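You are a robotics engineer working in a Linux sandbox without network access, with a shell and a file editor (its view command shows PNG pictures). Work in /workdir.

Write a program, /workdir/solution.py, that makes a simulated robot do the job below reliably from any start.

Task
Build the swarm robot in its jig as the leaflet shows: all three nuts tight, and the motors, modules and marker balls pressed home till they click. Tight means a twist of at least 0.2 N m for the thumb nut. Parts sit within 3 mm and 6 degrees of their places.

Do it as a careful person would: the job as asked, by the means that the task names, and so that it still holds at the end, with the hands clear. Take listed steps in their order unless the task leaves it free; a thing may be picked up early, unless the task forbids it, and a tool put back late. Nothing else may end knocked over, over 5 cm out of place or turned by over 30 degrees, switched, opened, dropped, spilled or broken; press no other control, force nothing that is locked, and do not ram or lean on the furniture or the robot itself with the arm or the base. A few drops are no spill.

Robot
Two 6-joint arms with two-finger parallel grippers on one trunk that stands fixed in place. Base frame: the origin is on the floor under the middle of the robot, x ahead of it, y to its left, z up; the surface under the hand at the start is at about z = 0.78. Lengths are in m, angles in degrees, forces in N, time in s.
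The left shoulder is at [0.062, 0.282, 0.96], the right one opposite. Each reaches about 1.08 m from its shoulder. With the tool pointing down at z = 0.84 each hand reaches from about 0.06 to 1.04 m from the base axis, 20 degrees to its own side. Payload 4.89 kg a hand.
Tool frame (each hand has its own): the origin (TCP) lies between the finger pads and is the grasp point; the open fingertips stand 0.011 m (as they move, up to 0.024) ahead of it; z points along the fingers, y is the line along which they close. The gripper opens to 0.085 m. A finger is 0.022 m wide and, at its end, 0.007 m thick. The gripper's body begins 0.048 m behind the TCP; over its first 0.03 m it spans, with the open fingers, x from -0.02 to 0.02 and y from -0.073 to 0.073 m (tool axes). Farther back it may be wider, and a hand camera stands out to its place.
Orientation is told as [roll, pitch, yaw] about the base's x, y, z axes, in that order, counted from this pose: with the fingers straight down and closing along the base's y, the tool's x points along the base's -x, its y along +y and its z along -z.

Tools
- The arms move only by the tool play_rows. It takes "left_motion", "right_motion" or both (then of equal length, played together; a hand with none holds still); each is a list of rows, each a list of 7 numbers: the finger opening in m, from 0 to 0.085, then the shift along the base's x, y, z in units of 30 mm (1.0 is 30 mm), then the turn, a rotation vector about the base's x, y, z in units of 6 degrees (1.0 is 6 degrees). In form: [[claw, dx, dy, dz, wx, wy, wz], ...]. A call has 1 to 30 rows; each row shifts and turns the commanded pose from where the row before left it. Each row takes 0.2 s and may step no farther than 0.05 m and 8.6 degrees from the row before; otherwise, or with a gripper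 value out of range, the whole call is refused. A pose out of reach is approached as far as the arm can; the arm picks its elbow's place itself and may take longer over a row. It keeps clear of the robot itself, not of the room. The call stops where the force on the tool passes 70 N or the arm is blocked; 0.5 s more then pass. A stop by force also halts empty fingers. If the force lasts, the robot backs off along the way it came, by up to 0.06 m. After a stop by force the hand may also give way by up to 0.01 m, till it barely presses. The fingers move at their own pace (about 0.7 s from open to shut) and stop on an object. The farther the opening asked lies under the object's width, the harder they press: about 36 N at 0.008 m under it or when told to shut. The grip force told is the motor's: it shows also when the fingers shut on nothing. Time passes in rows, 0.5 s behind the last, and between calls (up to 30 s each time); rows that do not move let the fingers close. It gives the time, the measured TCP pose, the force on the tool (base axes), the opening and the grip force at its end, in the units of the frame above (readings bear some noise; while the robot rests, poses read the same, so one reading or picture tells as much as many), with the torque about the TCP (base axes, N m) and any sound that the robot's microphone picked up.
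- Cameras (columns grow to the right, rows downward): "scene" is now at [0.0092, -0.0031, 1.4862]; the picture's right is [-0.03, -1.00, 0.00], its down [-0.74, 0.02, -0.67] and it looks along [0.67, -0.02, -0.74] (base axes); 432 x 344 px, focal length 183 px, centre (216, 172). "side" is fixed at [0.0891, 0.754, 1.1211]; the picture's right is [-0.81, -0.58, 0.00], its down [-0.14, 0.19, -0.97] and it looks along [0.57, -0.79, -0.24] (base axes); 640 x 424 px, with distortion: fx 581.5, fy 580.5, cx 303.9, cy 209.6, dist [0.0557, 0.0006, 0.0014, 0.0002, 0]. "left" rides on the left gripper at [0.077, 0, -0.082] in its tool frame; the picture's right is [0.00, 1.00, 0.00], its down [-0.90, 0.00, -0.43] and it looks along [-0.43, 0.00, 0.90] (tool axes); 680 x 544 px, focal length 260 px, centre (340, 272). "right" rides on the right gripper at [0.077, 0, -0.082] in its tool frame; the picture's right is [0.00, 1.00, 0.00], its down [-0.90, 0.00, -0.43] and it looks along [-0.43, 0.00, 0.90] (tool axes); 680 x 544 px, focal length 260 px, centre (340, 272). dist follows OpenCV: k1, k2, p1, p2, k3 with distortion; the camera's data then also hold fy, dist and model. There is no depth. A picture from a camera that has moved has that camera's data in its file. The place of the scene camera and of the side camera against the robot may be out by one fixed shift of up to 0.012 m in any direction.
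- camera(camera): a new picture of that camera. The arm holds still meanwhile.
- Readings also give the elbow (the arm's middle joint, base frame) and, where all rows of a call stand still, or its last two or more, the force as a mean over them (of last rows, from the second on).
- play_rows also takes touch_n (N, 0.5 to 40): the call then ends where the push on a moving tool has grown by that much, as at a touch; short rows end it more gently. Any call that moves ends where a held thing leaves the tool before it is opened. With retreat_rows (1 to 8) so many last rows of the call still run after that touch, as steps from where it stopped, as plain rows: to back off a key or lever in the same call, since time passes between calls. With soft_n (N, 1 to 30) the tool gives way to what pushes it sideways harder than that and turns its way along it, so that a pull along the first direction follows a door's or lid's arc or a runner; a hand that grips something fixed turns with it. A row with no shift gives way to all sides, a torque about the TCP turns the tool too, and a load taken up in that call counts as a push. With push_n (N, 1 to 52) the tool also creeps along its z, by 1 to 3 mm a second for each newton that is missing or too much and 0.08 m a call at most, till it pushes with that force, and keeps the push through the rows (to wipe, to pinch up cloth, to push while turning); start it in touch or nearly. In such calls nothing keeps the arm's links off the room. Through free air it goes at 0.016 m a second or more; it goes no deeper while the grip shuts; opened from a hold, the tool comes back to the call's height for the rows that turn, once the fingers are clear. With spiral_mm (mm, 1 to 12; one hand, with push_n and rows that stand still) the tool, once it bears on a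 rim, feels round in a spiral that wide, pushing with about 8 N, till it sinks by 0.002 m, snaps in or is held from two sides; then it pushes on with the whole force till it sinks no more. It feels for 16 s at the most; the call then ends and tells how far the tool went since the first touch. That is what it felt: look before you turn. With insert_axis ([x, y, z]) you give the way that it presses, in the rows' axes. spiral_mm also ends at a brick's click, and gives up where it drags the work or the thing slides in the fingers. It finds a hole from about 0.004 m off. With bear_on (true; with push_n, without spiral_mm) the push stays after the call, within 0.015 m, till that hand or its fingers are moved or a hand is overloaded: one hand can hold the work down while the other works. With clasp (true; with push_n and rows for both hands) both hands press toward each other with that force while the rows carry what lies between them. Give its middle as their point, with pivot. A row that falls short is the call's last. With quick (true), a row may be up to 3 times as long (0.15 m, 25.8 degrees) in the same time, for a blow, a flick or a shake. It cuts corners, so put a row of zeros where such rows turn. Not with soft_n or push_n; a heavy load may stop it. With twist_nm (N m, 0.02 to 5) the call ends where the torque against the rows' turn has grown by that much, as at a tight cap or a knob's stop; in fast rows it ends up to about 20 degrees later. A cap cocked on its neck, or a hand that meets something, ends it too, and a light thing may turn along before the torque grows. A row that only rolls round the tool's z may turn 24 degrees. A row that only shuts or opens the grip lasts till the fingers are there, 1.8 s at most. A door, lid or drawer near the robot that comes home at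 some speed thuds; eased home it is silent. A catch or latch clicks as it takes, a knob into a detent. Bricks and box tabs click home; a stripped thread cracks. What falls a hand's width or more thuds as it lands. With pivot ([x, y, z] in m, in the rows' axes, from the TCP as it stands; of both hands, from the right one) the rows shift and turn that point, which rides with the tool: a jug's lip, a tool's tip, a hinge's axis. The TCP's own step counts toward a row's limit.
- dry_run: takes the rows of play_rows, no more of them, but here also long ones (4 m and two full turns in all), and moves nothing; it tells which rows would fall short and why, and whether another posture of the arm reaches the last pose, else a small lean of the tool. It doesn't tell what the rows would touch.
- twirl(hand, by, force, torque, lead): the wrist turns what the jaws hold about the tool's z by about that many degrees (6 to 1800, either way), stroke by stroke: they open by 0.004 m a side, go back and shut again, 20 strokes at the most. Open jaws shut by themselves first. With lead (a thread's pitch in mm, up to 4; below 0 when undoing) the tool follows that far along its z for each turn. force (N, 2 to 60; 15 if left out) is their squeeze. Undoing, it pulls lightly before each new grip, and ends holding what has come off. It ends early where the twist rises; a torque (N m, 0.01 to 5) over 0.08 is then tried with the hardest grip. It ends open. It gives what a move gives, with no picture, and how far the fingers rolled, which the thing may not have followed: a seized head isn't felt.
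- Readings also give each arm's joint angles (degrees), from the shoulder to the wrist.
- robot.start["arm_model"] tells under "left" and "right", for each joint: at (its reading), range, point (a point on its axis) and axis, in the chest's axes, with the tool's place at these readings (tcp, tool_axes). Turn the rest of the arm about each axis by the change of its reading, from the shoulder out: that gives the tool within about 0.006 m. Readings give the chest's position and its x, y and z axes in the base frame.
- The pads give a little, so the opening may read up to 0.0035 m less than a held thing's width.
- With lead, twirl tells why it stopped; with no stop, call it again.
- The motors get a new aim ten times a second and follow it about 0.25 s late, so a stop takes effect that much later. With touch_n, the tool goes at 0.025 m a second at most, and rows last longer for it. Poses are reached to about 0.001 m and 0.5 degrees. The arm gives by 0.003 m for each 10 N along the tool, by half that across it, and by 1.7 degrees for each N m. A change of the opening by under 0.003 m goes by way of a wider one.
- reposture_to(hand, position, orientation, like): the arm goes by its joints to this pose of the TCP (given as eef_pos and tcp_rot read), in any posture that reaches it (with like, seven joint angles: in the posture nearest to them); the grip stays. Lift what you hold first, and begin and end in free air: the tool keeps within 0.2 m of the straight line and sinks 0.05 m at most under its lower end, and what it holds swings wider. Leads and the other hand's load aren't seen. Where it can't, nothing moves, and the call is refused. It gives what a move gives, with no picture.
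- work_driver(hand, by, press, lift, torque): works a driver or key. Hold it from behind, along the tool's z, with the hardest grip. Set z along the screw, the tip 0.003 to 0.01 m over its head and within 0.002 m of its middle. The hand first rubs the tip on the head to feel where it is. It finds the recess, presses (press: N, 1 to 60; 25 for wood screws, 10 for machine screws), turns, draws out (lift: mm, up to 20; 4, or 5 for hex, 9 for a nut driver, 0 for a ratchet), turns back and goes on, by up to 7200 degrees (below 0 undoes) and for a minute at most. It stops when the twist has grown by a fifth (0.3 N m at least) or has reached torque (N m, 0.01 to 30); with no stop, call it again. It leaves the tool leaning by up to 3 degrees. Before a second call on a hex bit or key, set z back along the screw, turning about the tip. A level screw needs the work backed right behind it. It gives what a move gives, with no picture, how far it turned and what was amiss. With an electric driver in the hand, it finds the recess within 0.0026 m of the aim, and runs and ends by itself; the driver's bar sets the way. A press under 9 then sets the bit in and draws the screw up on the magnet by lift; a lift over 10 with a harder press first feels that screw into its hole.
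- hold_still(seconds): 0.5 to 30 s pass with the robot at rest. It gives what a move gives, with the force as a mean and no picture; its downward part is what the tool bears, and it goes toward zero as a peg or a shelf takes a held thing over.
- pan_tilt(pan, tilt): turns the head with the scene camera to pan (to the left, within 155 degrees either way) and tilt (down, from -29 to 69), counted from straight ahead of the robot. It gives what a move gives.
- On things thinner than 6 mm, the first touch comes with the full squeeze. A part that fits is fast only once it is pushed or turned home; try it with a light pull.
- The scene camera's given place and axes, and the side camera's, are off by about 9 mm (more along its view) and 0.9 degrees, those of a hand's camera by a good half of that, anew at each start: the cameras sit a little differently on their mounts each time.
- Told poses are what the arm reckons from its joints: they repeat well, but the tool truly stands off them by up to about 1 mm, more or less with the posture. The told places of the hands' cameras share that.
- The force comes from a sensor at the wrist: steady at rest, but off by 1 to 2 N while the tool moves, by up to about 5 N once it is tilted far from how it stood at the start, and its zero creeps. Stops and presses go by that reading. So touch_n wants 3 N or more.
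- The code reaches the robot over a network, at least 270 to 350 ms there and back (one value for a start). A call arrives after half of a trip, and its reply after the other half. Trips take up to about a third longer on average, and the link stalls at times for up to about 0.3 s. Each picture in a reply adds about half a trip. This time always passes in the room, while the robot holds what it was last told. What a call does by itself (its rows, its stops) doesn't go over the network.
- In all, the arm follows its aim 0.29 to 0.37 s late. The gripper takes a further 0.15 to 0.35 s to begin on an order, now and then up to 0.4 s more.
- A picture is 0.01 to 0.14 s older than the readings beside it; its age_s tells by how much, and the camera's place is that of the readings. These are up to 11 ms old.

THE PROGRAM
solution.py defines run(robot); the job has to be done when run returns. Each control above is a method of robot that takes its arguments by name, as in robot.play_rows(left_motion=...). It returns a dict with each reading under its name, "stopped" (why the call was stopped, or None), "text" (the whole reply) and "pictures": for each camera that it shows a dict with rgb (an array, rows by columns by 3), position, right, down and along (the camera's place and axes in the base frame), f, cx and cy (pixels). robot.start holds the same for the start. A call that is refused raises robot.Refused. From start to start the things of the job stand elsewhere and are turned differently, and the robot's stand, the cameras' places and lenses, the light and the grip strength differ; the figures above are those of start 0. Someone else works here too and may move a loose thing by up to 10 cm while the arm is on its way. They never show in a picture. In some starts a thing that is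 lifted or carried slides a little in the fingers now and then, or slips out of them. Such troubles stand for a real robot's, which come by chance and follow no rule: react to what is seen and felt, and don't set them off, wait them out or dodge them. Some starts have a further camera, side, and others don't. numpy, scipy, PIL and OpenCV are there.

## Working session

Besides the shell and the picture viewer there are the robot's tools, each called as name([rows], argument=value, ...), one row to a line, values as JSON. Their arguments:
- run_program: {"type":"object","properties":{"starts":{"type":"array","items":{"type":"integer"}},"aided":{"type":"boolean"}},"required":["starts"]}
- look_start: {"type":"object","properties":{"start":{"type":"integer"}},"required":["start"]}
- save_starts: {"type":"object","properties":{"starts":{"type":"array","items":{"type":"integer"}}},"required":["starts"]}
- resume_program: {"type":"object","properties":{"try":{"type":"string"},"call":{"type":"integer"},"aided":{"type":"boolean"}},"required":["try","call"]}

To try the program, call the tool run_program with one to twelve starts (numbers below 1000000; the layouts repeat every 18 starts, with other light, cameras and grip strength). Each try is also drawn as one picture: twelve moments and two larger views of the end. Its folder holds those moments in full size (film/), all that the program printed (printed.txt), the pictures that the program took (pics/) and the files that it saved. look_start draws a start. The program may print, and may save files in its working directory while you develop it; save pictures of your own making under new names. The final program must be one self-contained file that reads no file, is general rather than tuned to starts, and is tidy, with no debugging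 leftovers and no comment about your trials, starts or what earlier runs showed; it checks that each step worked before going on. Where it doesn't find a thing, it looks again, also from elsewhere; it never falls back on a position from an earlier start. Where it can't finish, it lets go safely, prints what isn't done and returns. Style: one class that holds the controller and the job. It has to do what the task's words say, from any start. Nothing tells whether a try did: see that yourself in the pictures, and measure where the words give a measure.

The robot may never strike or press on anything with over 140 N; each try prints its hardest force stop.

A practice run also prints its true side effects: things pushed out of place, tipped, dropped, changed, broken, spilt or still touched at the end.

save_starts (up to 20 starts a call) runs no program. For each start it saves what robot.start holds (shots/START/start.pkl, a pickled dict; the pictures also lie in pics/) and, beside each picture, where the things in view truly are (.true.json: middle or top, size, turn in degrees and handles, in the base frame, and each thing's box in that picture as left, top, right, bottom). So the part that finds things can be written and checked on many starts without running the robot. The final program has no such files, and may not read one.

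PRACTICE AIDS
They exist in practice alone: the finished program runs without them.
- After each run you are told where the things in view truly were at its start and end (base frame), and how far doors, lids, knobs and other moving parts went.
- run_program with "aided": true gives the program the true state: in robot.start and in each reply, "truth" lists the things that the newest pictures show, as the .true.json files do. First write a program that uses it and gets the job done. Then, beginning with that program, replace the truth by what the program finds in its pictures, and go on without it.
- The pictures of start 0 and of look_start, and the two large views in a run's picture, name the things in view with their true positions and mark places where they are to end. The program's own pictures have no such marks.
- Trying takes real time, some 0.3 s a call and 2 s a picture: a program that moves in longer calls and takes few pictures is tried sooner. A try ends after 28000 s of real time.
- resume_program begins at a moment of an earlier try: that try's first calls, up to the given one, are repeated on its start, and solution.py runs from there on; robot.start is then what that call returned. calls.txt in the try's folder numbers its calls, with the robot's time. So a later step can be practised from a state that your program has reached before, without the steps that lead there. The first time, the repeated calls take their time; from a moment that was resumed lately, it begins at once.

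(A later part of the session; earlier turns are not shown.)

```bash
cd /workdir && cat dev/src/20_kit.py; cat dev/r1037.py | tail -60; ls dev
```

```text
# ---------------------------------------------------------------- the kit
# The frames of the jig and of the chassis lie on the table, under the middle of the
# chassis; the board's lies in the middle of its upper face. A loose part's z points
# up once it is fitted, and its first solid is the one that it is recognised by.

STUDS = np.array([(62.0, 50.0), (62.0, -50.0), (-62.0, 0.0)])
POSTS = ((68, 0, 26), (-62, 52, 20), (-62, -52, 32))
CORNERS = tuple(itertools.product((-1, 1), repeat=2))
MAT_TOP, PLATE_TOP, STUD_TOP = 9.0, 25.0, 73.0
BOARD_AT_REST = shift(0, -185, 21.3)
BOARD_FITTED = 63.4
HEAT_SINK_TOP = np.array([8.0, 0.0, 20.0])
THREAD_LENGTH, THREAD_PITCH = 6.0, 1.0

MAT = [solid("mat", box((0, 0, MAT_TOP / 2), (260, 800, MAT_TOP)))]
FIXTURES = [
    *(solid("black", box((x * 75.5, y * 59, 17.7), (24.5, 25, 17.4))) for x, y in CORNERS),
    *(solid("black", box((75, y, 15), (18, 40, 12))) for y in (215, -345)),
    *(solid("black", box((x, y, 13), (17, 31.5, 8))) for x, y in ((-60, 345), (-75, -360))),
    *(solid("black", box((x, -185, 14), (8, 104, 10))) for x in (-35, 35)),
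    *(solid("steel", cylinder(4.5, MAT_TOP, 19.5, (0, y), 8)) for y in (150, 210, 270)),
    *(solid("steel", cylinder(3, MAT_TOP, 13.5, at, 8)) for at in ((0, -300), (0, -360), (-75, -300))),
]
CHASSIS = [
    solid("orange", *(cylinder(15.8, 21.5, PLATE_TOP, (x * 72, y * 56), 16) for x, y in CORNERS)),
    solid("red", box((-22, 36.7, 28.6), (26.6, 51, 7.2))),
    solid("blue", box((-22, -36.7, 28.6), (26.6, 51, 7.2))),
    solid("orange", box((33, 0, 27.8), (40.4, 79.6, 5.6))),
    *(solid("steel", cylinder(5.8, PLATE_TOP, STUD_TOP - 2, at, 12), cylinder(3.5, PLATE_TOP, STUD_TOP - 0.4, at, 12))
      for at in STUDS),
]
BOARD = [
    solid("board", box((0, 0, -0.15), (155.8, 123.6, 0.3))),
    solid("steel", box((8, 0, 10), (25.9, 25.9, 20))),
    solid("purple", box((0, 42, 4), (12.8, 25.7, 8))),
    solid("yellow", box((0, -42, 4), (12.8, 25.7, 8))),
    *(solid("black", cylinder(7.9, 0, top, (x, y), 12)) for x, y, top in POSTS),
    *(solid("steel", cylinder(4, top, top + 5.8, (x, y), 8)) for x, y, top in POSTS),
    *(solid("yellow", cylinder(15, 0, 0.1, at)) for at in STUDS),
]
BATTERY = [solid("lime", box((0, -11.3, 10), (71.6, 11.2, 2.4), 1)),
           solid("black", box((0, 0, 0), (71.8, 33.8, 22), 3))]
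SPACER = [solid("steel", cylinder(14, -17.3, 17.3), cylinder(12.6, -18, 18)),
          solid("black", cylinder(7.1, 18, 18.1, sides=16)), solid("black", cylinder(7.1, -18.1, -18, sides=16))]
NUT = [solid("brass", cylinder(25.4, -4.5, 4.5, sides=32)), solid("brass", cylinder(13, -8.7, -4.5)),
       solid("black", cylinder(7.2, 4.5, 4.6, sides=16)), solid("black", cylinder(6.8, -8.8, -8.7, sides=16))]
BALL = [solid("grey", 9.5 * directions(150)), solid("black", cylinder(13, -16.5, -6))]
LEAFLET_LEAN, LEAFLET_WIDTH = turn(y=29.7), 420
LEAFLET = [solid("paper", box((x / 2 + 97, 0, x * 0.88 + 9), (200 - x, LEAFLET_WIDTH + 10, x * 1.76 + 18)))
           for x in range(0, 145, 5)]


def motor(colour):
    return [solid(colour, box((0, 0, 0), (23.8, 19.8, 19.8), 1)), solid("steel", box((-20.5, 0, 0), (17, 19, 19), 3)),
            solid("black", box((-30.6, 0, 0), (2.4, 19.5, 19.5))),
            solid("black", wheel(44, 24.5, 31.5), wheel(41, 23, 33)),
            solid(colour, wheel(32, 22.7, 23)), solid(colour, wheel(32, 33, 33.3))]


def module(colour):
    return [solid(colour, box((0, 0, 0), (23.8, 12.8, 21.9), 1)), solid("brass", box((0, 0, -14), (17.5, 5, 6)))]


def spun(attitude, step, through=360):
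    """The attitude, turned about the vertical in steps."""
    return [turn(z=yaw) @ attitude for yaw in range(0, through, step)]


def kind_of(name, solids, rests, holds, widths, entry, spins=(0,), flips=(0,), fastening=None):
    """A kind of part.

    rests: the attitudes in which it may be found lying; it is put down in the first.
    holds: points of which the pads must cover one; the first, when it goes to its seat.
    widths: its width for each yaw of the grip.
    entry: how far it goes down from where it meets its seat.
    spins, flips: the turns about its z and its x that make no difference to it.
    """
    cover = np.concatenate([surface(block, 2.5) for block in solids])
    return Record(name=name, solids=solids, rests=rests, holds=holds, widths=widths, entry=entry, spins=spins,
                  flips=flips, fastening=fastening, cover=cover, radius=norm(cover, axis=1).max(), standoff=0)


def by_its_wheel(kind, roll):
    """A motor as it is taken by the rim of its wheel, to be laid flat again, rolled over by so much."""
    return changed(kind, holds=[(28, 0, 0)], widths={90: 10, 270: 10}, standoff=21,
                   rests=[kind.rests[0] @ turn(x=roll)])


def step_of(name, base, pose):
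    return Record(kind=KINDS[name], base=base, pose=pose)


UPRIGHT = np.eye(4)
ALL_ROUND, QUARTERS = range(0, 360, 15), (0, 90, 180, 270)
MOTOR_RESTS = spun(turn(y=-12), 15) + spun(turn(y=90), 30, 90)
BATTERY_RESTS = spun(UPRIGHT, 10) + spun(turn(x=90), 15) + spun(turn(x=-90), 15)
MODULE_RESTS = spun(UPRIGHT, 20, 180) + spun(turn(y=90), 20) + spun(turn(x=90), 20) + spun(turn(x=180), 20, 180)
NUT_RESTS = [UPRIGHT, turn(x=180)] + spun(turn(y=20), 45) + spun(turn(y=42), 45) + spun(turn(y=90), 30)
BATTERY_HOLDS = [(0, 0, 4), (0, 0, -5), (18, 0, 0), (-18, 0, 0), (0, 9, 0), (0, -9, 0)]
MODULE_HOLDS = [(0, 0, 1), (0, 0, -7), (7, 0, 4), (-7, 0, 4), (0, 3, 4), (0, -3, 4)]
KINDS = {kind.name: kind for kind in (
    kind_of("circuit board", BOARD, [UPRIGHT], [(8, 0, 14.5)], dict.fromkeys(QUARTERS, 26), 12),
    *(kind_of(f"{colour} motor", motor(colour), MOTOR_RESTS, [(-2, 0, 7)], {0: 20, 180: 20}, 6,
              flips=QUARTERS, fastening="click") for colour in ("red", "blue")),
    kind_of("battery", BATTERY, BATTERY_RESTS, BATTERY_HOLDS, {0: 34, 90: 72, 180: 34, 270: 72}, 5),
    *(kind_of(name, module(colour), MODULE_RESTS, MODULE_HOLDS, {0: 13, 90: 24, 180: 13, 270: 24}, 6, (0, 180),
              fastening="click") for name, colour in (("radio module", "purple"), ("sensor module", "yellow"))),
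    kind_of("thumb nut", NUT, NUT_RESTS, [(0, 0, 1.5), (0, 0, -3)], dict.fromkeys(ALL_ROUND, 25), 10, ALL_ROUND,
            fastening="thread"),
    kind_of("marker ball", BALL, [UPRIGHT] + spun(turn(y=80), 30), [(0, 0, -1)], dict.fromkeys(ALL_ROUND, 19), 6,
            ALL_ROUND, fastening="click"),
    kind_of("spacer", SPACER, [UPRIGHT] + spun(turn(y=90), 15, 180), [(0, 0, 8), (0, 0, 14)],
            dict.fromkeys(ALL_ROUND, 14), 48, ALL_ROUND, flips=(0, 180)),
)}

# The leaflet's steps: which part goes on what, and where.
LOWER_DECK = [
    step_of("red motor", "chassis", shift(-22, 46.6, 36) @ turn(z=90)),
    step_of("blue motor", "chassis", shift(-22, -46.6, 36) @ turn(z=-90)),
    step_of("battery", "chassis", shift(33, 0, 36.5) @ turn(z=-90)),
    *(step_of("spacer", "chassis", shift(x, y, 43)) for x, y in STUDS),
]
UPPER_DECK = [
    step_of("circuit board", "chassis", shift(z=BOARD_FITTED)),
    *(step_of("thumb nut", "chassis", shift(x, y, BOARD_FITTED + 8.6)) for x, y in STUDS),
    step_of("radio module", "board", shift(0, 42, 18.8) @ turn(z=90)),
    step_of("sensor module", "board", shift(0, -42, 18.8) @ turn(z=90)),
    *(step_of("marker ball", "board", shift(x, y, top + 16.8)) for x, y, top in POSTS),
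]
STEPS = LOWER_DECK + UPPER_DECK


def run(robot):
    import pickle
    start0 = pickle.load(open('/workdir/shots/11/start.pkl', 'rb'))
    real = robot.start
    robot.start = {**start0, "pictures": start0["pictures"]}
    b = SwarmRobotBuilder(robot)
    take = b.take_in
    def take_in(r):
        print(r["t"], [round(x*1000,1) for x in r["right_eef_pos"]], r["right_force"], r["right_grip_width"], r.get("heard") or "", (r["stopped"] or "")[28:50])
        return take(r)
    b.take_in = take_in
    b.take_in(real); b.aim = dict(b.tool)
    M = pickle.load(open('/workdir/runs/037_start1037/mounts.pkl', 'rb'))
    for h in HANDS:
        b.camera[h].mount = M[h]
        b.camera[h].gain = white_balance(cv2.imread(f'/workdir/runs/037_start1037/pics/000_{h}.png')[..., ::-1])
    b.assume_kit(shift(530, -20, 780) @ BOARD_AT_REST); b.leaflet = b.jig @ shift(180)
    b.board.pose = b.jig @ shift(z=BOARD_FITTED)
    for p, s in zip(b.parts[1:], STEPS):
        p.pose, p.home = b.seat(s), s
    b.parts[-1].home = None
    b.let_go("right")
    globals()["ATTEMPTS"] = 2
    try:
        b.carry_out(STEPS[-1])
    except RuntimeError as e:
        print(e)
aid.py
base.py
build.sh
bumps.py
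cal0.py
collect.py
data.py
dropper.py
e1.py
e2.py
e3.py
ed.py
fake.py
final.sh
g1.py
g2.py
g3.py
g4.py
geo.py
good
hands.py
lg.sh
logw.py
mont.py
mover.py
n1.py
n2.py
n3.py
names.py
notwirl.py
o.png
plan.py
probe.py
r1037.py
seq.py
shape.py
sol.py
src
stats.py
stock
t.py
t10.py
t11.py
t12.py
t13.py
t14.py
t15.py
t16.py
t17.py
t18.py
t19.py
t2.py
t20.py
t21.py
t22.py
t23.py
t24.py
t25.py
t26.py
t27.py
t28.py
t29.py
t3.py
t30.py
t31.py
t32.py
t33.py
t34.py
t35.py
t36.py
t37.py
t38.py
t39.py
t4.py
t40.py
t41.py
t42.py
t43.py
t5.py
t6.py
t7.py
t8.py
t9.py
tq.py
util.py
v1.py
```

```bash
cd /workdir && cat dev/src/70_finding.py
```

```text
    # ------------------------------------------------------------ finding the kit

    def spot_board(self, pan, tilt_down):
        """Where the head camera, turned this way, sees a green patch as large as the board."""
        self.take_in(self.robot.pan_tilt(pan=pan, tilt=tilt_down))
        view = view_from(self.robot.camera(camera="scene")["pictures"]["scene"])
        view.gain = white_balance(view.rgb)
        area = plane_grid(shift(650, 0, self.table + BOARD_AT_REST[2, 3]), 350, 600, 5)
        green = cv2.GaussianBlur(sample(share_of("board", view.rgb * view.gain), project(view, area)), (0, 0), 9)
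        self.note("green", green.max())  #DEV
        if green.max() < 0.15:
            raise RuntimeError("the circuit board is not in sight")
        return area[np.unravel_index(green.argmax(), green.shape)]

    def assume_kit(self, board, jig=None):
        """Notes the board. Until they have been seen, the jig is taken to be beside it and the leaflet right behind."""
        self.jig = moved_to(turn(z=heading(board[:3, 0])), board[:3, 3]) @ inv(BOARD_AT_REST) if jig is None else jig
        self.table, self.leaflet = self.jig[2, 3], self.jig @ shift(140, -50)
        self.chassis.pose, self.board.pose = self.jig, board
        self.map_terrain()

    def feel_board(self, hand):
        """The board's pose, with the height that a light touch on its heat sink shows."""
        top = place(self.board.pose, HEAT_SINK_TOP)
        for lean in range(0, 31, 5):
            tool = (shift(*top) @ turn(z=heading(top - self.arm[hand].base)) @ turn(y=-lean)
                    @ shift(FINGER_WIDTH / 2 * (lean > 0), 0, fingertip(0)) @ FINGERS_DOWN)
            if self.reaches(hand, shift(z=40) @ tool, 5):
                break
        self.park(other(hand))
        self.travel(hand, shift(z=9) @ tool, 0)
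        self.lower(hand, 16, 1.0)
        self.stay(hand, 3, push_n=4)
        excess = self.tool[hand][2, 3] - tool[2, 3]
        self.note("felt", hand, excess, self.tool[hand][2, 3])  #DEV
        self.lift(hand, 24)
        if abs(excess) > 5:
            raise RuntimeError("the board is not where it was seen")
        return shift(z=excess) @ self.board.pose

    def calibrate(self, hand, spot):
        """Works out how a hand's camera sits, from the gold rings of the board at the spot. Tells the board's pose."""
        overview = self.look_at(hand, spot, 240, (0, -0.15), 15)
        board, _ = find_rings(overview, shift(*spot), 85, range(0, 360, 3))
        self.assume_kit(board)
        sightings = []
        for roll, lean, slope in ((-100, 25, (0.2, -0.3)), (-50, 0, (-0.3, -0.35)), (0, 30, (0, -0.25)),
                                  (50, 0, (0.3, -0.35)), (100, 25, (-0.2, -0.3))):
            view = self.look_at(hand, board[:3, 3], 170, slope, lean, roll)
            sightings.append((view, find_rings(view, board, 45, range(-6, 7, 2))[1]))
        mount, board, misfit = solve_mount(sightings, board)
        self.note("mount", hand, [len(rings) for _, rings in sightings], np.r_[step_between(np.eye(4), mount)], misfit)  #DEV
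        if sum(len(rings) for _, rings in sightings) < 10 or misfit > 0.3:
            raise RuntimeError("the board's gold rings are not seen clearly")
        self.assume_kit(board)
        mount, board, _ = solve_mount(sightings, self.feel_board(hand), height_known=True)
        self.camera[hand].mount = self.camera[hand].mount @ mount
        self.assume_kit(board)
        return board

    def find_kit(self):
        """Finds the board, and uses it to bring both arms and their cameras, or failing that one, into one frame."""
        for hand in HANDS:
            self.park(hand)
        for pan, tilt_down, eyes in ((0, 48, self.eyes), (30, 42, self.eyes), (-30, 42, self.eyes), (0, 60, self.eyes),
                                     (0, 48, self.eyes[:1]), (0, 48, self.eyes[-1:])):
            try:
                spot = self.spot_board(pan, tilt_down)
                boards = {hand: self.calibrate(hand, spot) for hand in eyes}
                boards.update({hand: self.feel_board(hand) for hand in HANDS if hand not in eyes})
                if distance(*boards.values()) > 4:
                    raise RuntimeError("the board has been moved")
                break
            except self.setbacks as setback:
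                print(f"Looking again: {setback}.")
        else:
            raise RuntimeError("the kit was not found")
        self.eyes = eyes
        for hand, board in boards.items():
            self.bias[hand] = self.board.pose[:3, 3] - board[:3, 3]
            self.aim[hand] = shift(*self.bias[hand]) @ self.aim[hand]
            self.tool[hand] = shift(*self.bias[hand]) @ self.tool[hand]
            self.note("bias", hand, self.bias[hand])  #DEV

    def eye_for(self, point):
        """The hand with a usable camera whose shoulder is nearest to the point."""
        return min(self.eyes, key=lambda hand: norm(self.arm[hand].base - point))

    def survey(self, height=180, roll=0):
        """Views that cover the mat and the table round it, every spot from several places."""
        views = []
        for side in (-1, 1):
            hand, xs = self.eye_for(place(self.jig, (0, side * 400, 0))), [-170, -70, 40, 150]
            for y in (60, 230, 400):
                targets = place(self.jig, [(x, side * y, 0) for x in xs])
                views += [self.look_at(hand, target, height, (0, -0.2), 10, roll) for target in targets]
                xs.reverse()
        return views

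    def take_stock(self):
        """Finds the chassis, the mat, the leaflet and every loose part."""
        board = self.board.pose
        self.view_assembly()
        self.assume_kit(board, self.chassis.pose)
        views = self.survey()
        self.jig = fitted(MAT, self.jig, views, (3, 2, 1), (2, 2, FIXED, FIXED, FIXED, 1), 8.0)
        self.leaflet = leaflet_pose(views, self.jig)
        self.find_missing(views, plane_grid(self.jig, *WORKSPACE, 3))

    def find_missing(self, views, area):
        """Notes the missing parts that the views show within a grid of points; doubtful ones get a closer look.

        A part that went astray may have pushed others aside, so those count as missing too.
        """
        def note_found(kind, pose):
            self.note("stock", score, part=Record(kind=kind, pose=pose), start=True)  #DEV
            self.missing(kind)[0].pose = pose
            self.map_terrain()

        for part in self.loose_parts():
            if self.is_gone(part, views):
                part.pose = None
        doubtful = []
        self.map_terrain()
        for kind in filter(self.missing, KINDS.values()):
            for score, pose in self.search(kind, views, area, len(self.missing(kind))):
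                if score > SURE and self.missing(kind):
                    note_found(kind, pose)
                else:
                    doubtful.append((score, kind, pose))
        for _, kind, pose in sorted(doubtful, key=FIRST, reverse=True):
            if self.missing(kind) and self.is_vacant(pose):
                score, pose = self.examine(kind, pose, self.close_views(pose[:3, 3], kind))
                self.note("doubtful", kind.name, _, score)  #DEV
                if score > LIKELY:
                    note_found(kind, pose)

    def recover(self, kind, spot=None):
        """Looks for missing parts of a kind: all round the spot where one was, then over the whole table."""
        if spot is not None and self.missing(kind):
            views = [self.look_at(self.eye_for(spot), spot + (x, y, 0), 190, (0, -0.2), 10, roll)
                     for roll in (0, 150) for x, y in ((-80, -80), (80, -80), (80, 80), (-80, 80))]
            self.find_missing(views, plane_grid(shift(*spot), 190, 190, 3))
        for height, roll in ((170, 140), (200, -50)):
            if self.missing(kind):
                self.find_missing(self.survey(height, roll), plane_grid(self.jig, *WORKSPACE, 3))

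    def missing(self, kind):
        return [part for part in self.parts if part.kind is kind and part.pose is None]

    # ------------------------------------------------------------ finding a part

    def screened(self, solids, pose, without=None):
        """The solids, followed by those of the parts nearby that may hide them."""
        reach = max(norm(block.points, axis=1).max() for block in solids) + 45
        lowest = min(place(pose, block.points)[:, 2].min() for block in solids)
        blocks = [place(part.pose, block.points) for part in self.known_parts() if part is not without
                  for block in part.kind.solids]
        return solids + [solid(None, place(inv(pose), points)) for points in blocks
                         if points[:, 2].max() > lowest + 2 and norm((points.mean(0) - pose[:3, 3])[:2]) < reach]

    def refit(self, plate, guess, views, freedom):
        """How sure it is that the chassis or the board lies within so far of the guess, and its exact pose."""
        solids = self.screened(plate.kind.solids, plate.pose, plate)
        pose = fitted(solids, guess, views, [leeway for leeway in (6, 4, 2.5, 1.5, 1, 0.6) if leeway < freedom],
                      (freedom, freedom, freedom - 2, FIXED, FIXED, freedom / 2), 3.0)
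        self.note("refit", edge_match(outlines(solids, pose, views, 3.0), pose), np.r_[step_between(plate.pose, pose)][[0, 1, 2, 5]], part=changed(plate, pose=pose))  #DEV
        return edge_match(outlines(solids, pose, views, 3.0), pose), pose

    def top_deck(self):
        return self.board if self.board.home else self.chassis

    def follow_assembly(self, views):
        """Brings the poses of all that has been put together up to date, and the mat's if that has been moved."""
        top = self.top_deck()
        score, pose = self.refit(top, top.pose, views, 7 if len(views) > 1 else 3)
        if score < SURE and len(views) > 1:
            plate = top.kind.solids[0]
            area = plane_grid(top.pose @ shift(*plate.points.mean(0)), 220, 220, 4)
            patch = cv2.blur(promise(plate.colour, views, area), (31, 39))
            spot = *area[np.unravel_index(patch.argmax(), patch.shape)][:2], top.pose[2, 3]
            guesses = [moved_to(turn(z=yaw) @ top.pose, spot + UP * z) for yaw in range(-20, 21, 10) for z in (0, 7)]
            score, pose = max((score, pose), *(self.refit(top, guess, views, 10) for guess in guesses), key=FIRST)
        if score < (LIKELY if len(views) > 1 else DOUBTFUL):
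            raise RuntimeError("the jig is not where it was")
        motion = pose @ inv(top.pose)
        mat_moved = distance(motion @ self.chassis.pose, self.jig) > 4
        for part in self.known_parts():
            on_mat = (np.abs(place(inv(self.jig), part.pose[:3, 3])) < MAT[0].points.max(0))[:2].all()
            if part.home or mat_moved and on_mat:
                part.pose = motion @ part.pose
        if mat_moved:
            self.jig = moved_to(self.chassis.pose, (*self.chassis.pose[:2, 3], self.table))
        if top is self.board:
            self.chassis.pose[2, 3] = pose[2, 3] - BOARD_FITTED

    def settled(self, kind, pose, views):
        """How sure it is that a part rests at about this pose, and its exact pose."""
        pose = fitted(kind.solids, pose, views)
        rest = min(kind.rests, key=lambda rest: angle(rest[2, :3], pose[2, :3]))
        level = np.ptp(self.ground(place(pose, kind.cover), 1)) < 1
        if angle(rest[2, :3], pose[2, :3]) < (500 if level else 50) / kind.radius:
            pose = pose @ turn(*swing(rest[2, :3], pose[2, :3]))
            pose = fitted(kind.solids, pose, views, (1, 0.6), (3, 3, 3, FIXED, FIXED, 10))
        cover = place(pose, kind.cover)
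        floating = (cover[:, 2] - self.ground(cover, 1)).min()
        sunk = (self.ground(cover, -3) - cover[:, 2]).max()
        return likeness(kind.solids, pose, views) - 0.03 * np.clip(max(floating, sunk) - 2, 0, 8), pose

    def identify_board(self, views):
        """How sure it is that the views show the board, flat or leaning on something, and its pose."""
        guesses = [pose for view in views for pose in board_poses(view)]
        found = [(0.0, self.jig)]
        for guess in sorted(guesses, key=lambda pose: colour_match(BOARD, pose, views))[-6:]:
            showing = views_of(views, guess[:3, 3])
            if len(showing) > 1:
                guess = fitted(BOARD, guess, showing, (8, 6, 4), (15, 15, 15, 10, 10, 10), 5.0)
                found.append(self.settled(self.board.kind, guess, showing))
        return max(found, key=FIRST)

    def identify(self, kind, views, spot, guesses=()):
        """How sure it is that a part of this kind rests near the spot, and its pose."""
        if kind is self.board.kind:
            return self.identify_board(views)
        views = views_of([view for view in views if self.in_sight(spot, view.pose[:3, 3])], spot)
        if len(views) < 2:
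            return 0.0, shift(*spot)
        around = self.ground(plane_grid(shift(*spot), kind.radius, kind.radius, 2), round(kind.radius ** 2 / 500))
        gap = np.abs(around + 12 - spot[2])
        low, high = np.percentile(around[gap < gap.min() + 24], (15, 80))
        floors = np.linspace(low, min(high, low + 22), min(round((high - low) / 4.5), 5) + 1)
        best, guesses = (0.0, shift(*spot)), [*guesses, *rough_poses(kind, views, spot, floors)]
        for _ in range(3):
            score, pose = max((self.settled(kind, guess, views) for guess in guesses), key=FIRST)
            improved, best = score > max(best[0] + 0.02, 0.8 * DOUBTFUL), max(best, (score, pose), key=FIRST)
            if not improved:
                break
            guesses = [pose @ turn(*axis * max(8, 45 - 1.4 * kind.radius)) for axis in np.r_[np.eye(3), -np.eye(3)]]
        return best

    def is_vacant(self, pose):
        return all(distance(pose, part.pose) > 11 for part in self.known_parts())

    def is_gone(self, part, views):
        """Whether the views have the place of a part in sight, and don't show it there."""
        showing = [view for view in views_of(views, part.pose[:3, 3]) if distance(view.pose, part.pose) < 350]
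        if len(showing) < 2:
            return False
        solids = self.screened(part.kind.solids, part.pose, part)
        pose = fitted(solids, part.pose, showing, (2, 1.2, 0.7), spacing=3.0)
        self.note("neighbour", likeness(solids, pose, showing), part=part, quiet=likeness(solids, pose, showing) > 0.35)  #DEV
        return likeness(solids, pose, showing) < 0.75 * DOUBTFUL

    def search(self, kind, views, area, wanted):
        """Scores and poses of the likeliest unknown parts of a kind within a grid of points.

        Open ground comes first; the later tries go to the places on and beside known things.
        """
        area[..., 2] = self.ground(area, -3) + 12
        crowded = self.ground(area, 8) > self.table + MAT_TOP + 1
        hope = promise(kind.solids[0].colour, views, area) * np.where(crowded, 0.15, 1.0)
        hope = cv2.GaussianBlur(hope, (0, 0), kind.radius / 4 / norm(area[0, 0, :2] - area[0, 1, :2]))
        hope *= (np.abs(place(inv(self.jig), area)[..., :2]) < WORKSPACE).all(2)
        found, size = [], max(kind.radius, 32)
        for among in (True, crowded):
            for _ in range(round(1200 / size)):
                if (hope * among).max() < 0.003 or sum(score > SURE for score, _ in found) >= wanted:
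                    break
                spot = area[np.unravel_index((hope * among).argmax(), hope.shape)]
                score, pose = self.identify(kind, views, spot)
                hope *= np.interp(norm((area - spot)[..., :2], axis=2), (size / 2, size), (0, 1))
                if score > DOUBTFUL and self.is_vacant(pose):
                    hope[norm((area - pose[:3, 3])[..., :2], axis=2) < kind.radius + 4] *= score < SURE
                    rivals = [entry for entry in found if distance(entry[1], pose) < 14] + [(score, pose)]
                    found = [entry for entry in found if distance(entry[1], pose) >= 14] + [max(rivals, key=FIRST)]
        return sorted(found, key=FIRST, reverse=True)[:wanted + 2]

    def close_views(self, point, kind, roll=0.0, hand=None):
        """Views from three sides of a part at this point, past whatever stands round it."""
        self.map_terrain()
        hand = hand if hand in self.eyes else self.eye_for(point)
        choices = [[self.viewpoint(hand, point, max(150, 1.8 * kind.radius), slope, 10, roll + further)
                    for slope in ((-0.6, -0.3), (0.6, -0.3), (0, 0.25))] for further in (0, 70, -70, 130, -130)]
        best = max(choices, key=lambda poses: sum(-9 if pose is None else self.in_sight(point, place(pose, LENS))
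                                                  for pose in poses))
        return [self.look_from(hand, pose) for pose in best]

    def examine(self, kind, pose, views):
        """How sure close views make it that a part rests at about this pose, and its exact pose."""
        best = self.settled(kind, pose, views)
        if best[0] < SURE + 0.05:
            best = max(best, self.identify(kind, views, pose[:3, 3], [pose]), key=FIRST)
        return best

    def locate(self, part, views):
        """Brings a loose part's pose up to date, and tells whether it is where it was; if not, it is looked for."""
        before, part.pose = part.pose, None
        self.map_terrain()
        score, pose = self.examine(part.kind, before, views)
        self.note("locate", score, part=changed(part, pose=pose))  #DEV
        if score > LIKELY and self.is_vacant(pose):
            part.pose = pose
            return True
        spot = np.r_[before[:2, 3], self.table + PLATE_TOP]
        self.find_missing(views, plane_grid(shift(*spot), 150, 150, 3))
        self.recover(part.kind, spot)
        return False

    def check_neighbours(self, part, views):
        """Tells whether the other loose parts near this one are where they were; one that isn't is looked for."""
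        unseen = [neighbour for neighbour in self.loose_parts() if neighbour is not part
                  and distance(neighbour.pose, part.pose) < 160 and self.is_gone(neighbour, views)]
        return all(self.locate(neighbour, self.close_views(neighbour.pose[:3, 3], neighbour.kind))
                   for neighbour in unseen)
```

```bash
cd /workdir && ls runs | tail -30; sed -n 140,156p runs/037_start1035/calls.txt | cut -c1-260; cat dev/seq.py; cat dev/build.sh; cat dev/logw.py
```

```text
034_start1031
034_start1032
034_start1033
034_start1034
035_start1026
036_start1026
037_start1032
037_start1035
037_start1036
037_start1037
037_start1038
037_start1039
037_start1040
037_start1041
037_start1042
037_start1043
037_start1044
037_start1049
038_start1035
039_start1037
040_start1037
041_start1037
042_start1035
043_start1037
044_start1037
045_start1037
046_start1037
047_start1037
048_start1037
049_start1037
140 262.4 s camera
141 264.0 s play_rows
142 266.3 s play_rows
143 268.5 s play_rows
144 270.0 s play_rows
145 271.6 s play_rows
146 276.7 s play_rows
147 279.0 s play_rows
148 279.3 s camera
149 280.8 s play_rows
150 282.5 s play_rows
151 284.4 s play_rows
152 294.1 s play_rows
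153 295.8 s play_rows
154 297.2 s play_rows
155 301.6 s play_rows
156 304.2 s play_rows
import sys; sys.path.insert(0,'/workdir/dev')
import glob,json,os,numpy as np
run,a,b=sys.argv[1],int(sys.argv[2]),int(sys.argv[3])
L=[l.split() for l in open(f'/workdir/runs/{run}/calls.txt')]
P=sorted((int(os.path.basename(f).split('_')[0]),f) for f in glob.glob(f'/workdir/runs/{run}/pics/*.png')); P=iter([p for p in P if p[0]])
t=0;out=[]
for l in L:
    n=int(l[0]); s=f'{float(l[1])-t:.1f}'+('' if l[3]=='play_rows' else l[3][0]); t=float(l[1])
    if l[3]=='camera':
        k,f=next(P); s=f'[{n}{f.split("_")[-1][0]} '+','.join(str(int(x*1000)) for x in json.load(open(f[:-3]+'json'))['position'])+']'
    if a<=n<=b: out.append(s)
print(' '.join(out))
#!/bin/bash
cd /workdir; cat dev/src/*.py > dev/sol.py; cat dev/sol.py "$@" > solution.py; python3 -m py_compile solution.py; rm -rf __pycache__


# ---- development wrapper: logs calls, notes and errors against the truth (if any)
import pickle, json, glob, os, re, time, traceback, resource
TN={'chassis':('robot chassis',(0,0,43)),'red motor':('gear motor',(0.6,0,0)),'blue motor':('gear motor',(0.6,0,0)),'battery':('battery pack',(0,0,0)),'radio module':('radio module',(0,0,-3)),'sensor module':('sensor module',(0,0,-3)),'thumb nut':('thumb nut',(0,0,-1.5)),'marker ball':('marker ball',(0,0,-3.5)),'spacer':('spacer',(0,0,0)),'circuit board':('circuit board',(0,0,18.5))}
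LIMIT=dict(real=5000,step=1200,setbacks=24); T0=time.time(); CLOCK=[T0,0]
class Cap(Exception): pass
class Spy:
    def __init__(s,r): s.r=r; s.start=r.start; s.Refused=r.Refused; s.n=0; s.truth=None; s.t=0; s.f=open('moves.txt','w',buffering=1)
    def __getattr__(s,k):
        def call(**a):
            if time.time()-T0>LIMIT['real'] or time.time()-CLOCK[0]>LIMIT['step'] or CLOCK[1]>LIMIT['setbacks']: raise Cap('dev limit')
            s.n+=1; r=getattr(s.r,k)(**a); s.t=r.get('t',s.t)
            if k=='camera': s.truth=r.get('truth'); return r
            h=a.get('hand') or ('left' if 'left_motion' in a else 'right')
            ex={q:v for q,v in r.items() if v is not None and q not in ('t','text','truth','pictures') and not q.startswith(('left_','right_','chest','head')) and 'allow a turn' not in q}
            print(s.n,s.t,k,{q:(len(v) if q.endswith('motion') else v) for q,v in a.items()},r[h+'_eef_pos'],r[h+'_tcp_rot'],'F',r[h+'_force'],'Tz',r[h+'_torque'][2],'g',r[h+'_grip_width'],r[h+'_finger_force'],ex or '',file=s.f)
            return r
        return call
def fmt(w):
    if isinstance(w,(float,np.floating)): return '%.2f'%w
    if isinstance(w,np.ndarray): return '('+' '.join('%.1f'%x for x in w)+')'
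    if isinstance(w,list): return '['+' '.join(map(fmt,w))+']'
    return str(w)
class Logged(SwarmRobotBuilder):
    log=None
    def note(s,*words,view=None,hand=None,part=None,start=False,quiet=False,plan=None,step=None,held=None):
        R=s.robot; s.log=s.log or open('log.txt','w',buffering=1); words=list(words)
        if view is not None:
            L=s.load[hand]; d={k:v for k,v in vars(view).items() if k not in('rgb','clear')}
            d.update(png=cv2.imencode('.png',view.rgb,[cv2.IMWRITE_PNG_COMPRESSION,1])[1],hand=hand,tool=s.tool[hand],width=s.width[hand],truth=R.truth,load=L and (L.part.kind.name,L.in_hand),parts=[(p.kind.name,p.pose,bool(p.home)) for p in s.parts],jig=s.jig,leaflet=s.leaflet,table=s.table)
            pickle.dump(d,open('w_%04d.pkl'%R.n,'wb')); return
        if quiet: return
        CLOCK[1]+=words[0]=='SETBACK'
        if step is not None:
            CLOCK[0]=time.time()
            pickle.dump(dict(camera={h:vars(c) for h,c in s.camera.items()},eyes=s.eyes,parts=[(p.kind.name,p.pose,bool(p.home)) for p in s.parts],jig=s.jig,leaflet=s.leaflet,table=s.table,step=[q is step for q in ALLSTEPS].index(True)),open('state_%04d.pkl'%R.n,'wb'))
            words+=['t=%d cpu=%d'%(R.t,time.process_time())]
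        if plan is not None: words+=[plan.hand,'cost',plan.cost,plan.grip.cost,'lean',round(180-tilt(plan.tool)),'roll',round(posture(s.arm[plan.hand],plan.tool).roll),'spread',plan.spread,'DETOUR '+fmt(place(inv(s.jig),plan.goal[:3,3])) if plan.detour else plan.goal]
        if part is not None:
            n,o=TN[part.kind.name]; c=place(part.pose,o); T=R.truth or []
            if start and R.n<120:
                lay=int(re.search(r'start(\d+)',os.getcwd()).group(1))%18; T=[t for f in glob.glob(f'/workdir/shots/{lay}/pics/*.true.json') for t in json.load(open(f))['things']]
            T=[t for t in T if t['name']==n]
            if words[0] in('stock','locate','neighbour'): words+=[part.kind.name,'at',place(inv(s.jig),part.pose[:3,3])]
            if T:
                t=min(T,key=lambda t:norm(np.array(t['centre'])*1000-c)); words+=['err',c-np.array(t['centre'])*1000,'tilt %d/%d'%(round(tilt(part.pose)),t['tilt'])]
            else: words+=['tilt %d'%round(tilt(part.pose))]
        print(R.n,*map(fmt,words),file=s.log)
ALLSTEPS=list(STEPS)
def run(robot):
    t0=time.time(); b=Logged(Spy(robot))
    try: b.build()
    except Cap: print('dev limit'); b.note('CAP')
    except Exception: traceback.print_exc(); b.note('CRASH',traceback.format_exc())
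    b.note('END t=%d real=%d cpu=%d mem=%d'%(b.robot.t,time.time()-t0,time.process_time(),resource.getrusage(0).ru_maxrss/1000))
```

```bash
cd /workdir && grep -oh "'heard': '[^']*'" runs/*/moves.txt | sort | uniq -c; grep -h "snap" runs/0{12,19,22,24}*/moves.txt | grep -o "{[^}]*}" | grep motion | sed "s/'\(left\|right\)_motion': [0-9]*//" | sort | uniq -c; for r in 045 046 047 048 049; do cat runs/${r}_start1037/printed.txt | cut -c1-200 | head -3; done; grep -n "heard" dev/src/*.py
```

```text
      2 'heard': 'pop'
    243 'heard': 'snap'
      4 'heard': 'thud'
      1 'heard': 'thud, thud'
      1 'heard': 'thud, thud, thud'
     66 {, 'push_n': 26}
    129 {, 'touch_n': 4}
1919.4 [0.4685, -0.072, 0.8673] [-1.3, -0.2, 1.5] 0.0228 None
1921.3 [0.4683, -0.0723, 0.8906] [-1.2, -0.4, -2.4] 0.0228 None
1922.8 [0.4681, -0.0724, 0.9179] [-1.0, 0.3, -1.8] 0.0228 None
start 1922.8 [468.1, -72.4, 917.9] F [-1.0, 0.3, -1.8] w 0.0228 None 
open 1924.8 [468.2, -72.4, 917.8] F [-1.1, 0.7, -1.8] w 0.035 None 
down 1927.1 [469.3, -72.4, 909.1] F [-1.1, -0.1, -1.4] w 0.035 None 
1924.8 [0.4631, 0.0285, 0.9737] snap, pop ['heard: snap, pop']
dev/src/60_motion.py:25:        self.tool, self.width, self.heard = {}, {}, ""
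dev/src/60_motion.py:58:        self.heard += str(reply.get("heard") or "")
dev/src/80_handling.py:200:            self.note("height", part.pose[2, 3] - self.seat(step)[2, 3], self.heard)  #DEV
dev/src/80_handling.py:203:        self.heard = ""
dev/src/80_handling.py:207:            if "snap" not in self.heard:
dev/src/80_handling.py:209:            if (clicks or height() > entered) and "snap" not in self.heard:
dev/src/80_handling.py:213:            part.fast = clicks and "snap" in self.heard
dev/src/80_handling.py:249:        self.heard = ""
dev/src/80_handling.py:255:            part.fast = part.fast or "snap" in self.heard
```

```bash
cd /workdir && grep -B3 -A2 "'heard': 'pop'" runs/*/moves.txt | cut -c1-260; python3 dev/seq.py 037_start1037 636 670; ls runs/037_start1037 runs/037_start1037/film; for r in 044 047 048; do echo $r; cat runs/${r}_start1037/printed.txt | cut -c1-200 | head -14; done
```

```text
runs/024_start220/moves.txt-282 559.9 play_rows {'left_motion': 3} [0.7282, 0.1437, 0.8345] [0.0, -0.2, -5.0] F [0.9, -0.5, 0.7] Tz 0.0 g 0.0136 33.2 
runs/024_start220/moves.txt-283 561.5 play_rows {'left_motion': 3} [0.7277, 0.1436, 0.8461] [0.0, -0.2, -5.0] F [0.8, -0.3, 0.1] Tz 0.0 g 0.0136 33.0 
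runs/024_start220/moves.txt-284 562.9 play_rows {'left_motion': 2} [0.728, 0.1435, 0.8768] [0.0, -0.2, -5.0] F [0.7, -0.4, -0.6] Tz 0.01 g 0.0136 33.6 
runs/024_start220/moves.txt:285 567.3 play_rows {'left_motion': 17} [0.7673, -0.128, 0.9117] [0.0, -0.5, -28.0] F [0.7, -0.1, 0.0] Tz 0.02 g 0.0132 32.3 {'heard': 'pop'}
runs/024_start220/moves.txt-286 568.7 play_rows {'left_motion': 2, 'touch_n': 7} [0.7676, -0.1278, 0.9099] [0.0, -0.6, -28.0] F [0.5, -0.5, 0.6] Tz 0.02 g 0.0132 32.9 
runs/024_start220/moves.txt-288 570.7 play_rows {'left_motion': 1} [0.7675, -0.1282, 0.9119] [0.0, -0.6, -28.0] F [0.8, -0.4, -0.1] Tz 0.01 g 0.0132 32.6 
runs/024_start220/moves.txt:289 574.0 play_rows {'left_motion': 12} [0.7478, 0.0421, 0.88] [-0.2, -0.8, -0.2] F [1.9, -0.2, 6.9] Tz 0.07 g 0.0132 32.8 {'heard': 'pop'}
runs/024_start220/moves.txt-290 575.5 play_rows {'left_motion': 8, 'touch_n': 7} [0.7481, 0.0433, 0.8796] [0.3, -0.8, -0.1] F [1.3, 1.8, 3.4] Tz 0.02 g 0.0132 32.5 {'stopped': "stopped in row 3 (left hand): the force on the tool changed by as much as was asked
runs/024_start220/moves.txt-291 576.8 play_rows {'left_motion': 30, 'touch_n': 4} [0.748, 0.0432, 0.8799] [0.2, -1.0, -0.1] F [3.4, 0.6, 1.8] Tz 0.02 g 0.0132 33.3 {'stopped': "stopped in row 3 (left hand): the force on the tool changed by as much as was asked
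1.4 [637r 402,-108,1008] 1.7 2.0 1.9 10.1 2.0 1.9 1.5 2.0 [646r 383,-10,1040] 2.6 [648r 463,-174,1041] 2.3 [650r 311,-148,1041] 3.0 1.4 2.7 2.3 2.9 1.8 1.8 1.9 [659r 383,-11,1041] 2.7 [661r 463,-175,1040] 2.4 [663r 311,-147,1041] 3.1 1.5 2.6 2.3 3.1 1.8 1.8
runs/037_start1037:
calls.txt
film
film.png
mounts.pkl
pics
printed.txt
solution.py

runs/037_start1037/film:
00_0s.png
01_51s.png
02_101s.png
03_196s.png
04_308s.png
05_479s.png
06_663s.png
07_972s.png
08_1257s.png
09_1577s.png
10_1945s.png
11_2385s.png
044
start 1935.6 [468.3, -72.6, 937.9] [0.3, -0.1, 30.0] F [-0.8, -0.1, -1.8] w 0.0 None 
open 1937.8 [468.3, -72.6, 937.9] [0.3, -0.1, 30.0] F [-0.9, 0.2, -2.0] w 0.035 None 
down 1940.1 [468.7, -72.4, 908.6] [0.3, -0.1, 30.0] F [-1.0, -0.1, -1.9] w 0.035 None 
grip 1942.3 [468.6, -72.2, 908.7] [0.3, -0.1, 30.0] F [-1.3, 0.9, -1.5] w 0.0186 None 
pull 1945.0 [469.1, -71.7, 911.3] [0.3, 0.0, 30.0] F [1.4, 1.4, -7.1] w 0.0186 None 
047
1922.8 [0.4681, -0.0724, 0.9179] [-1.0, 0.3, -1.8] 0.0228 None
048
start 1922.8 [468.1, -72.4, 917.9] F [-1.0, 0.3, -1.8] w 0.0228 None 
open 1924.8 [468.2, -72.4, 917.8] F [-1.1, 0.7, -1.8] w 0.035 None 
down 1927.1 [469.3, -72.4, 909.1] F [-1.1, -0.1, -1.4] w 0.035 None 
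grip 1929.1 [469.3, -72.4, 909.1] F [-0.9, -0.1, -1.7] w 0.0186 None 
pull 1931.8 [468.6, -72.1, 913.9] F [-0.1, 0.1, -2.2] w 0.0186 None 
```

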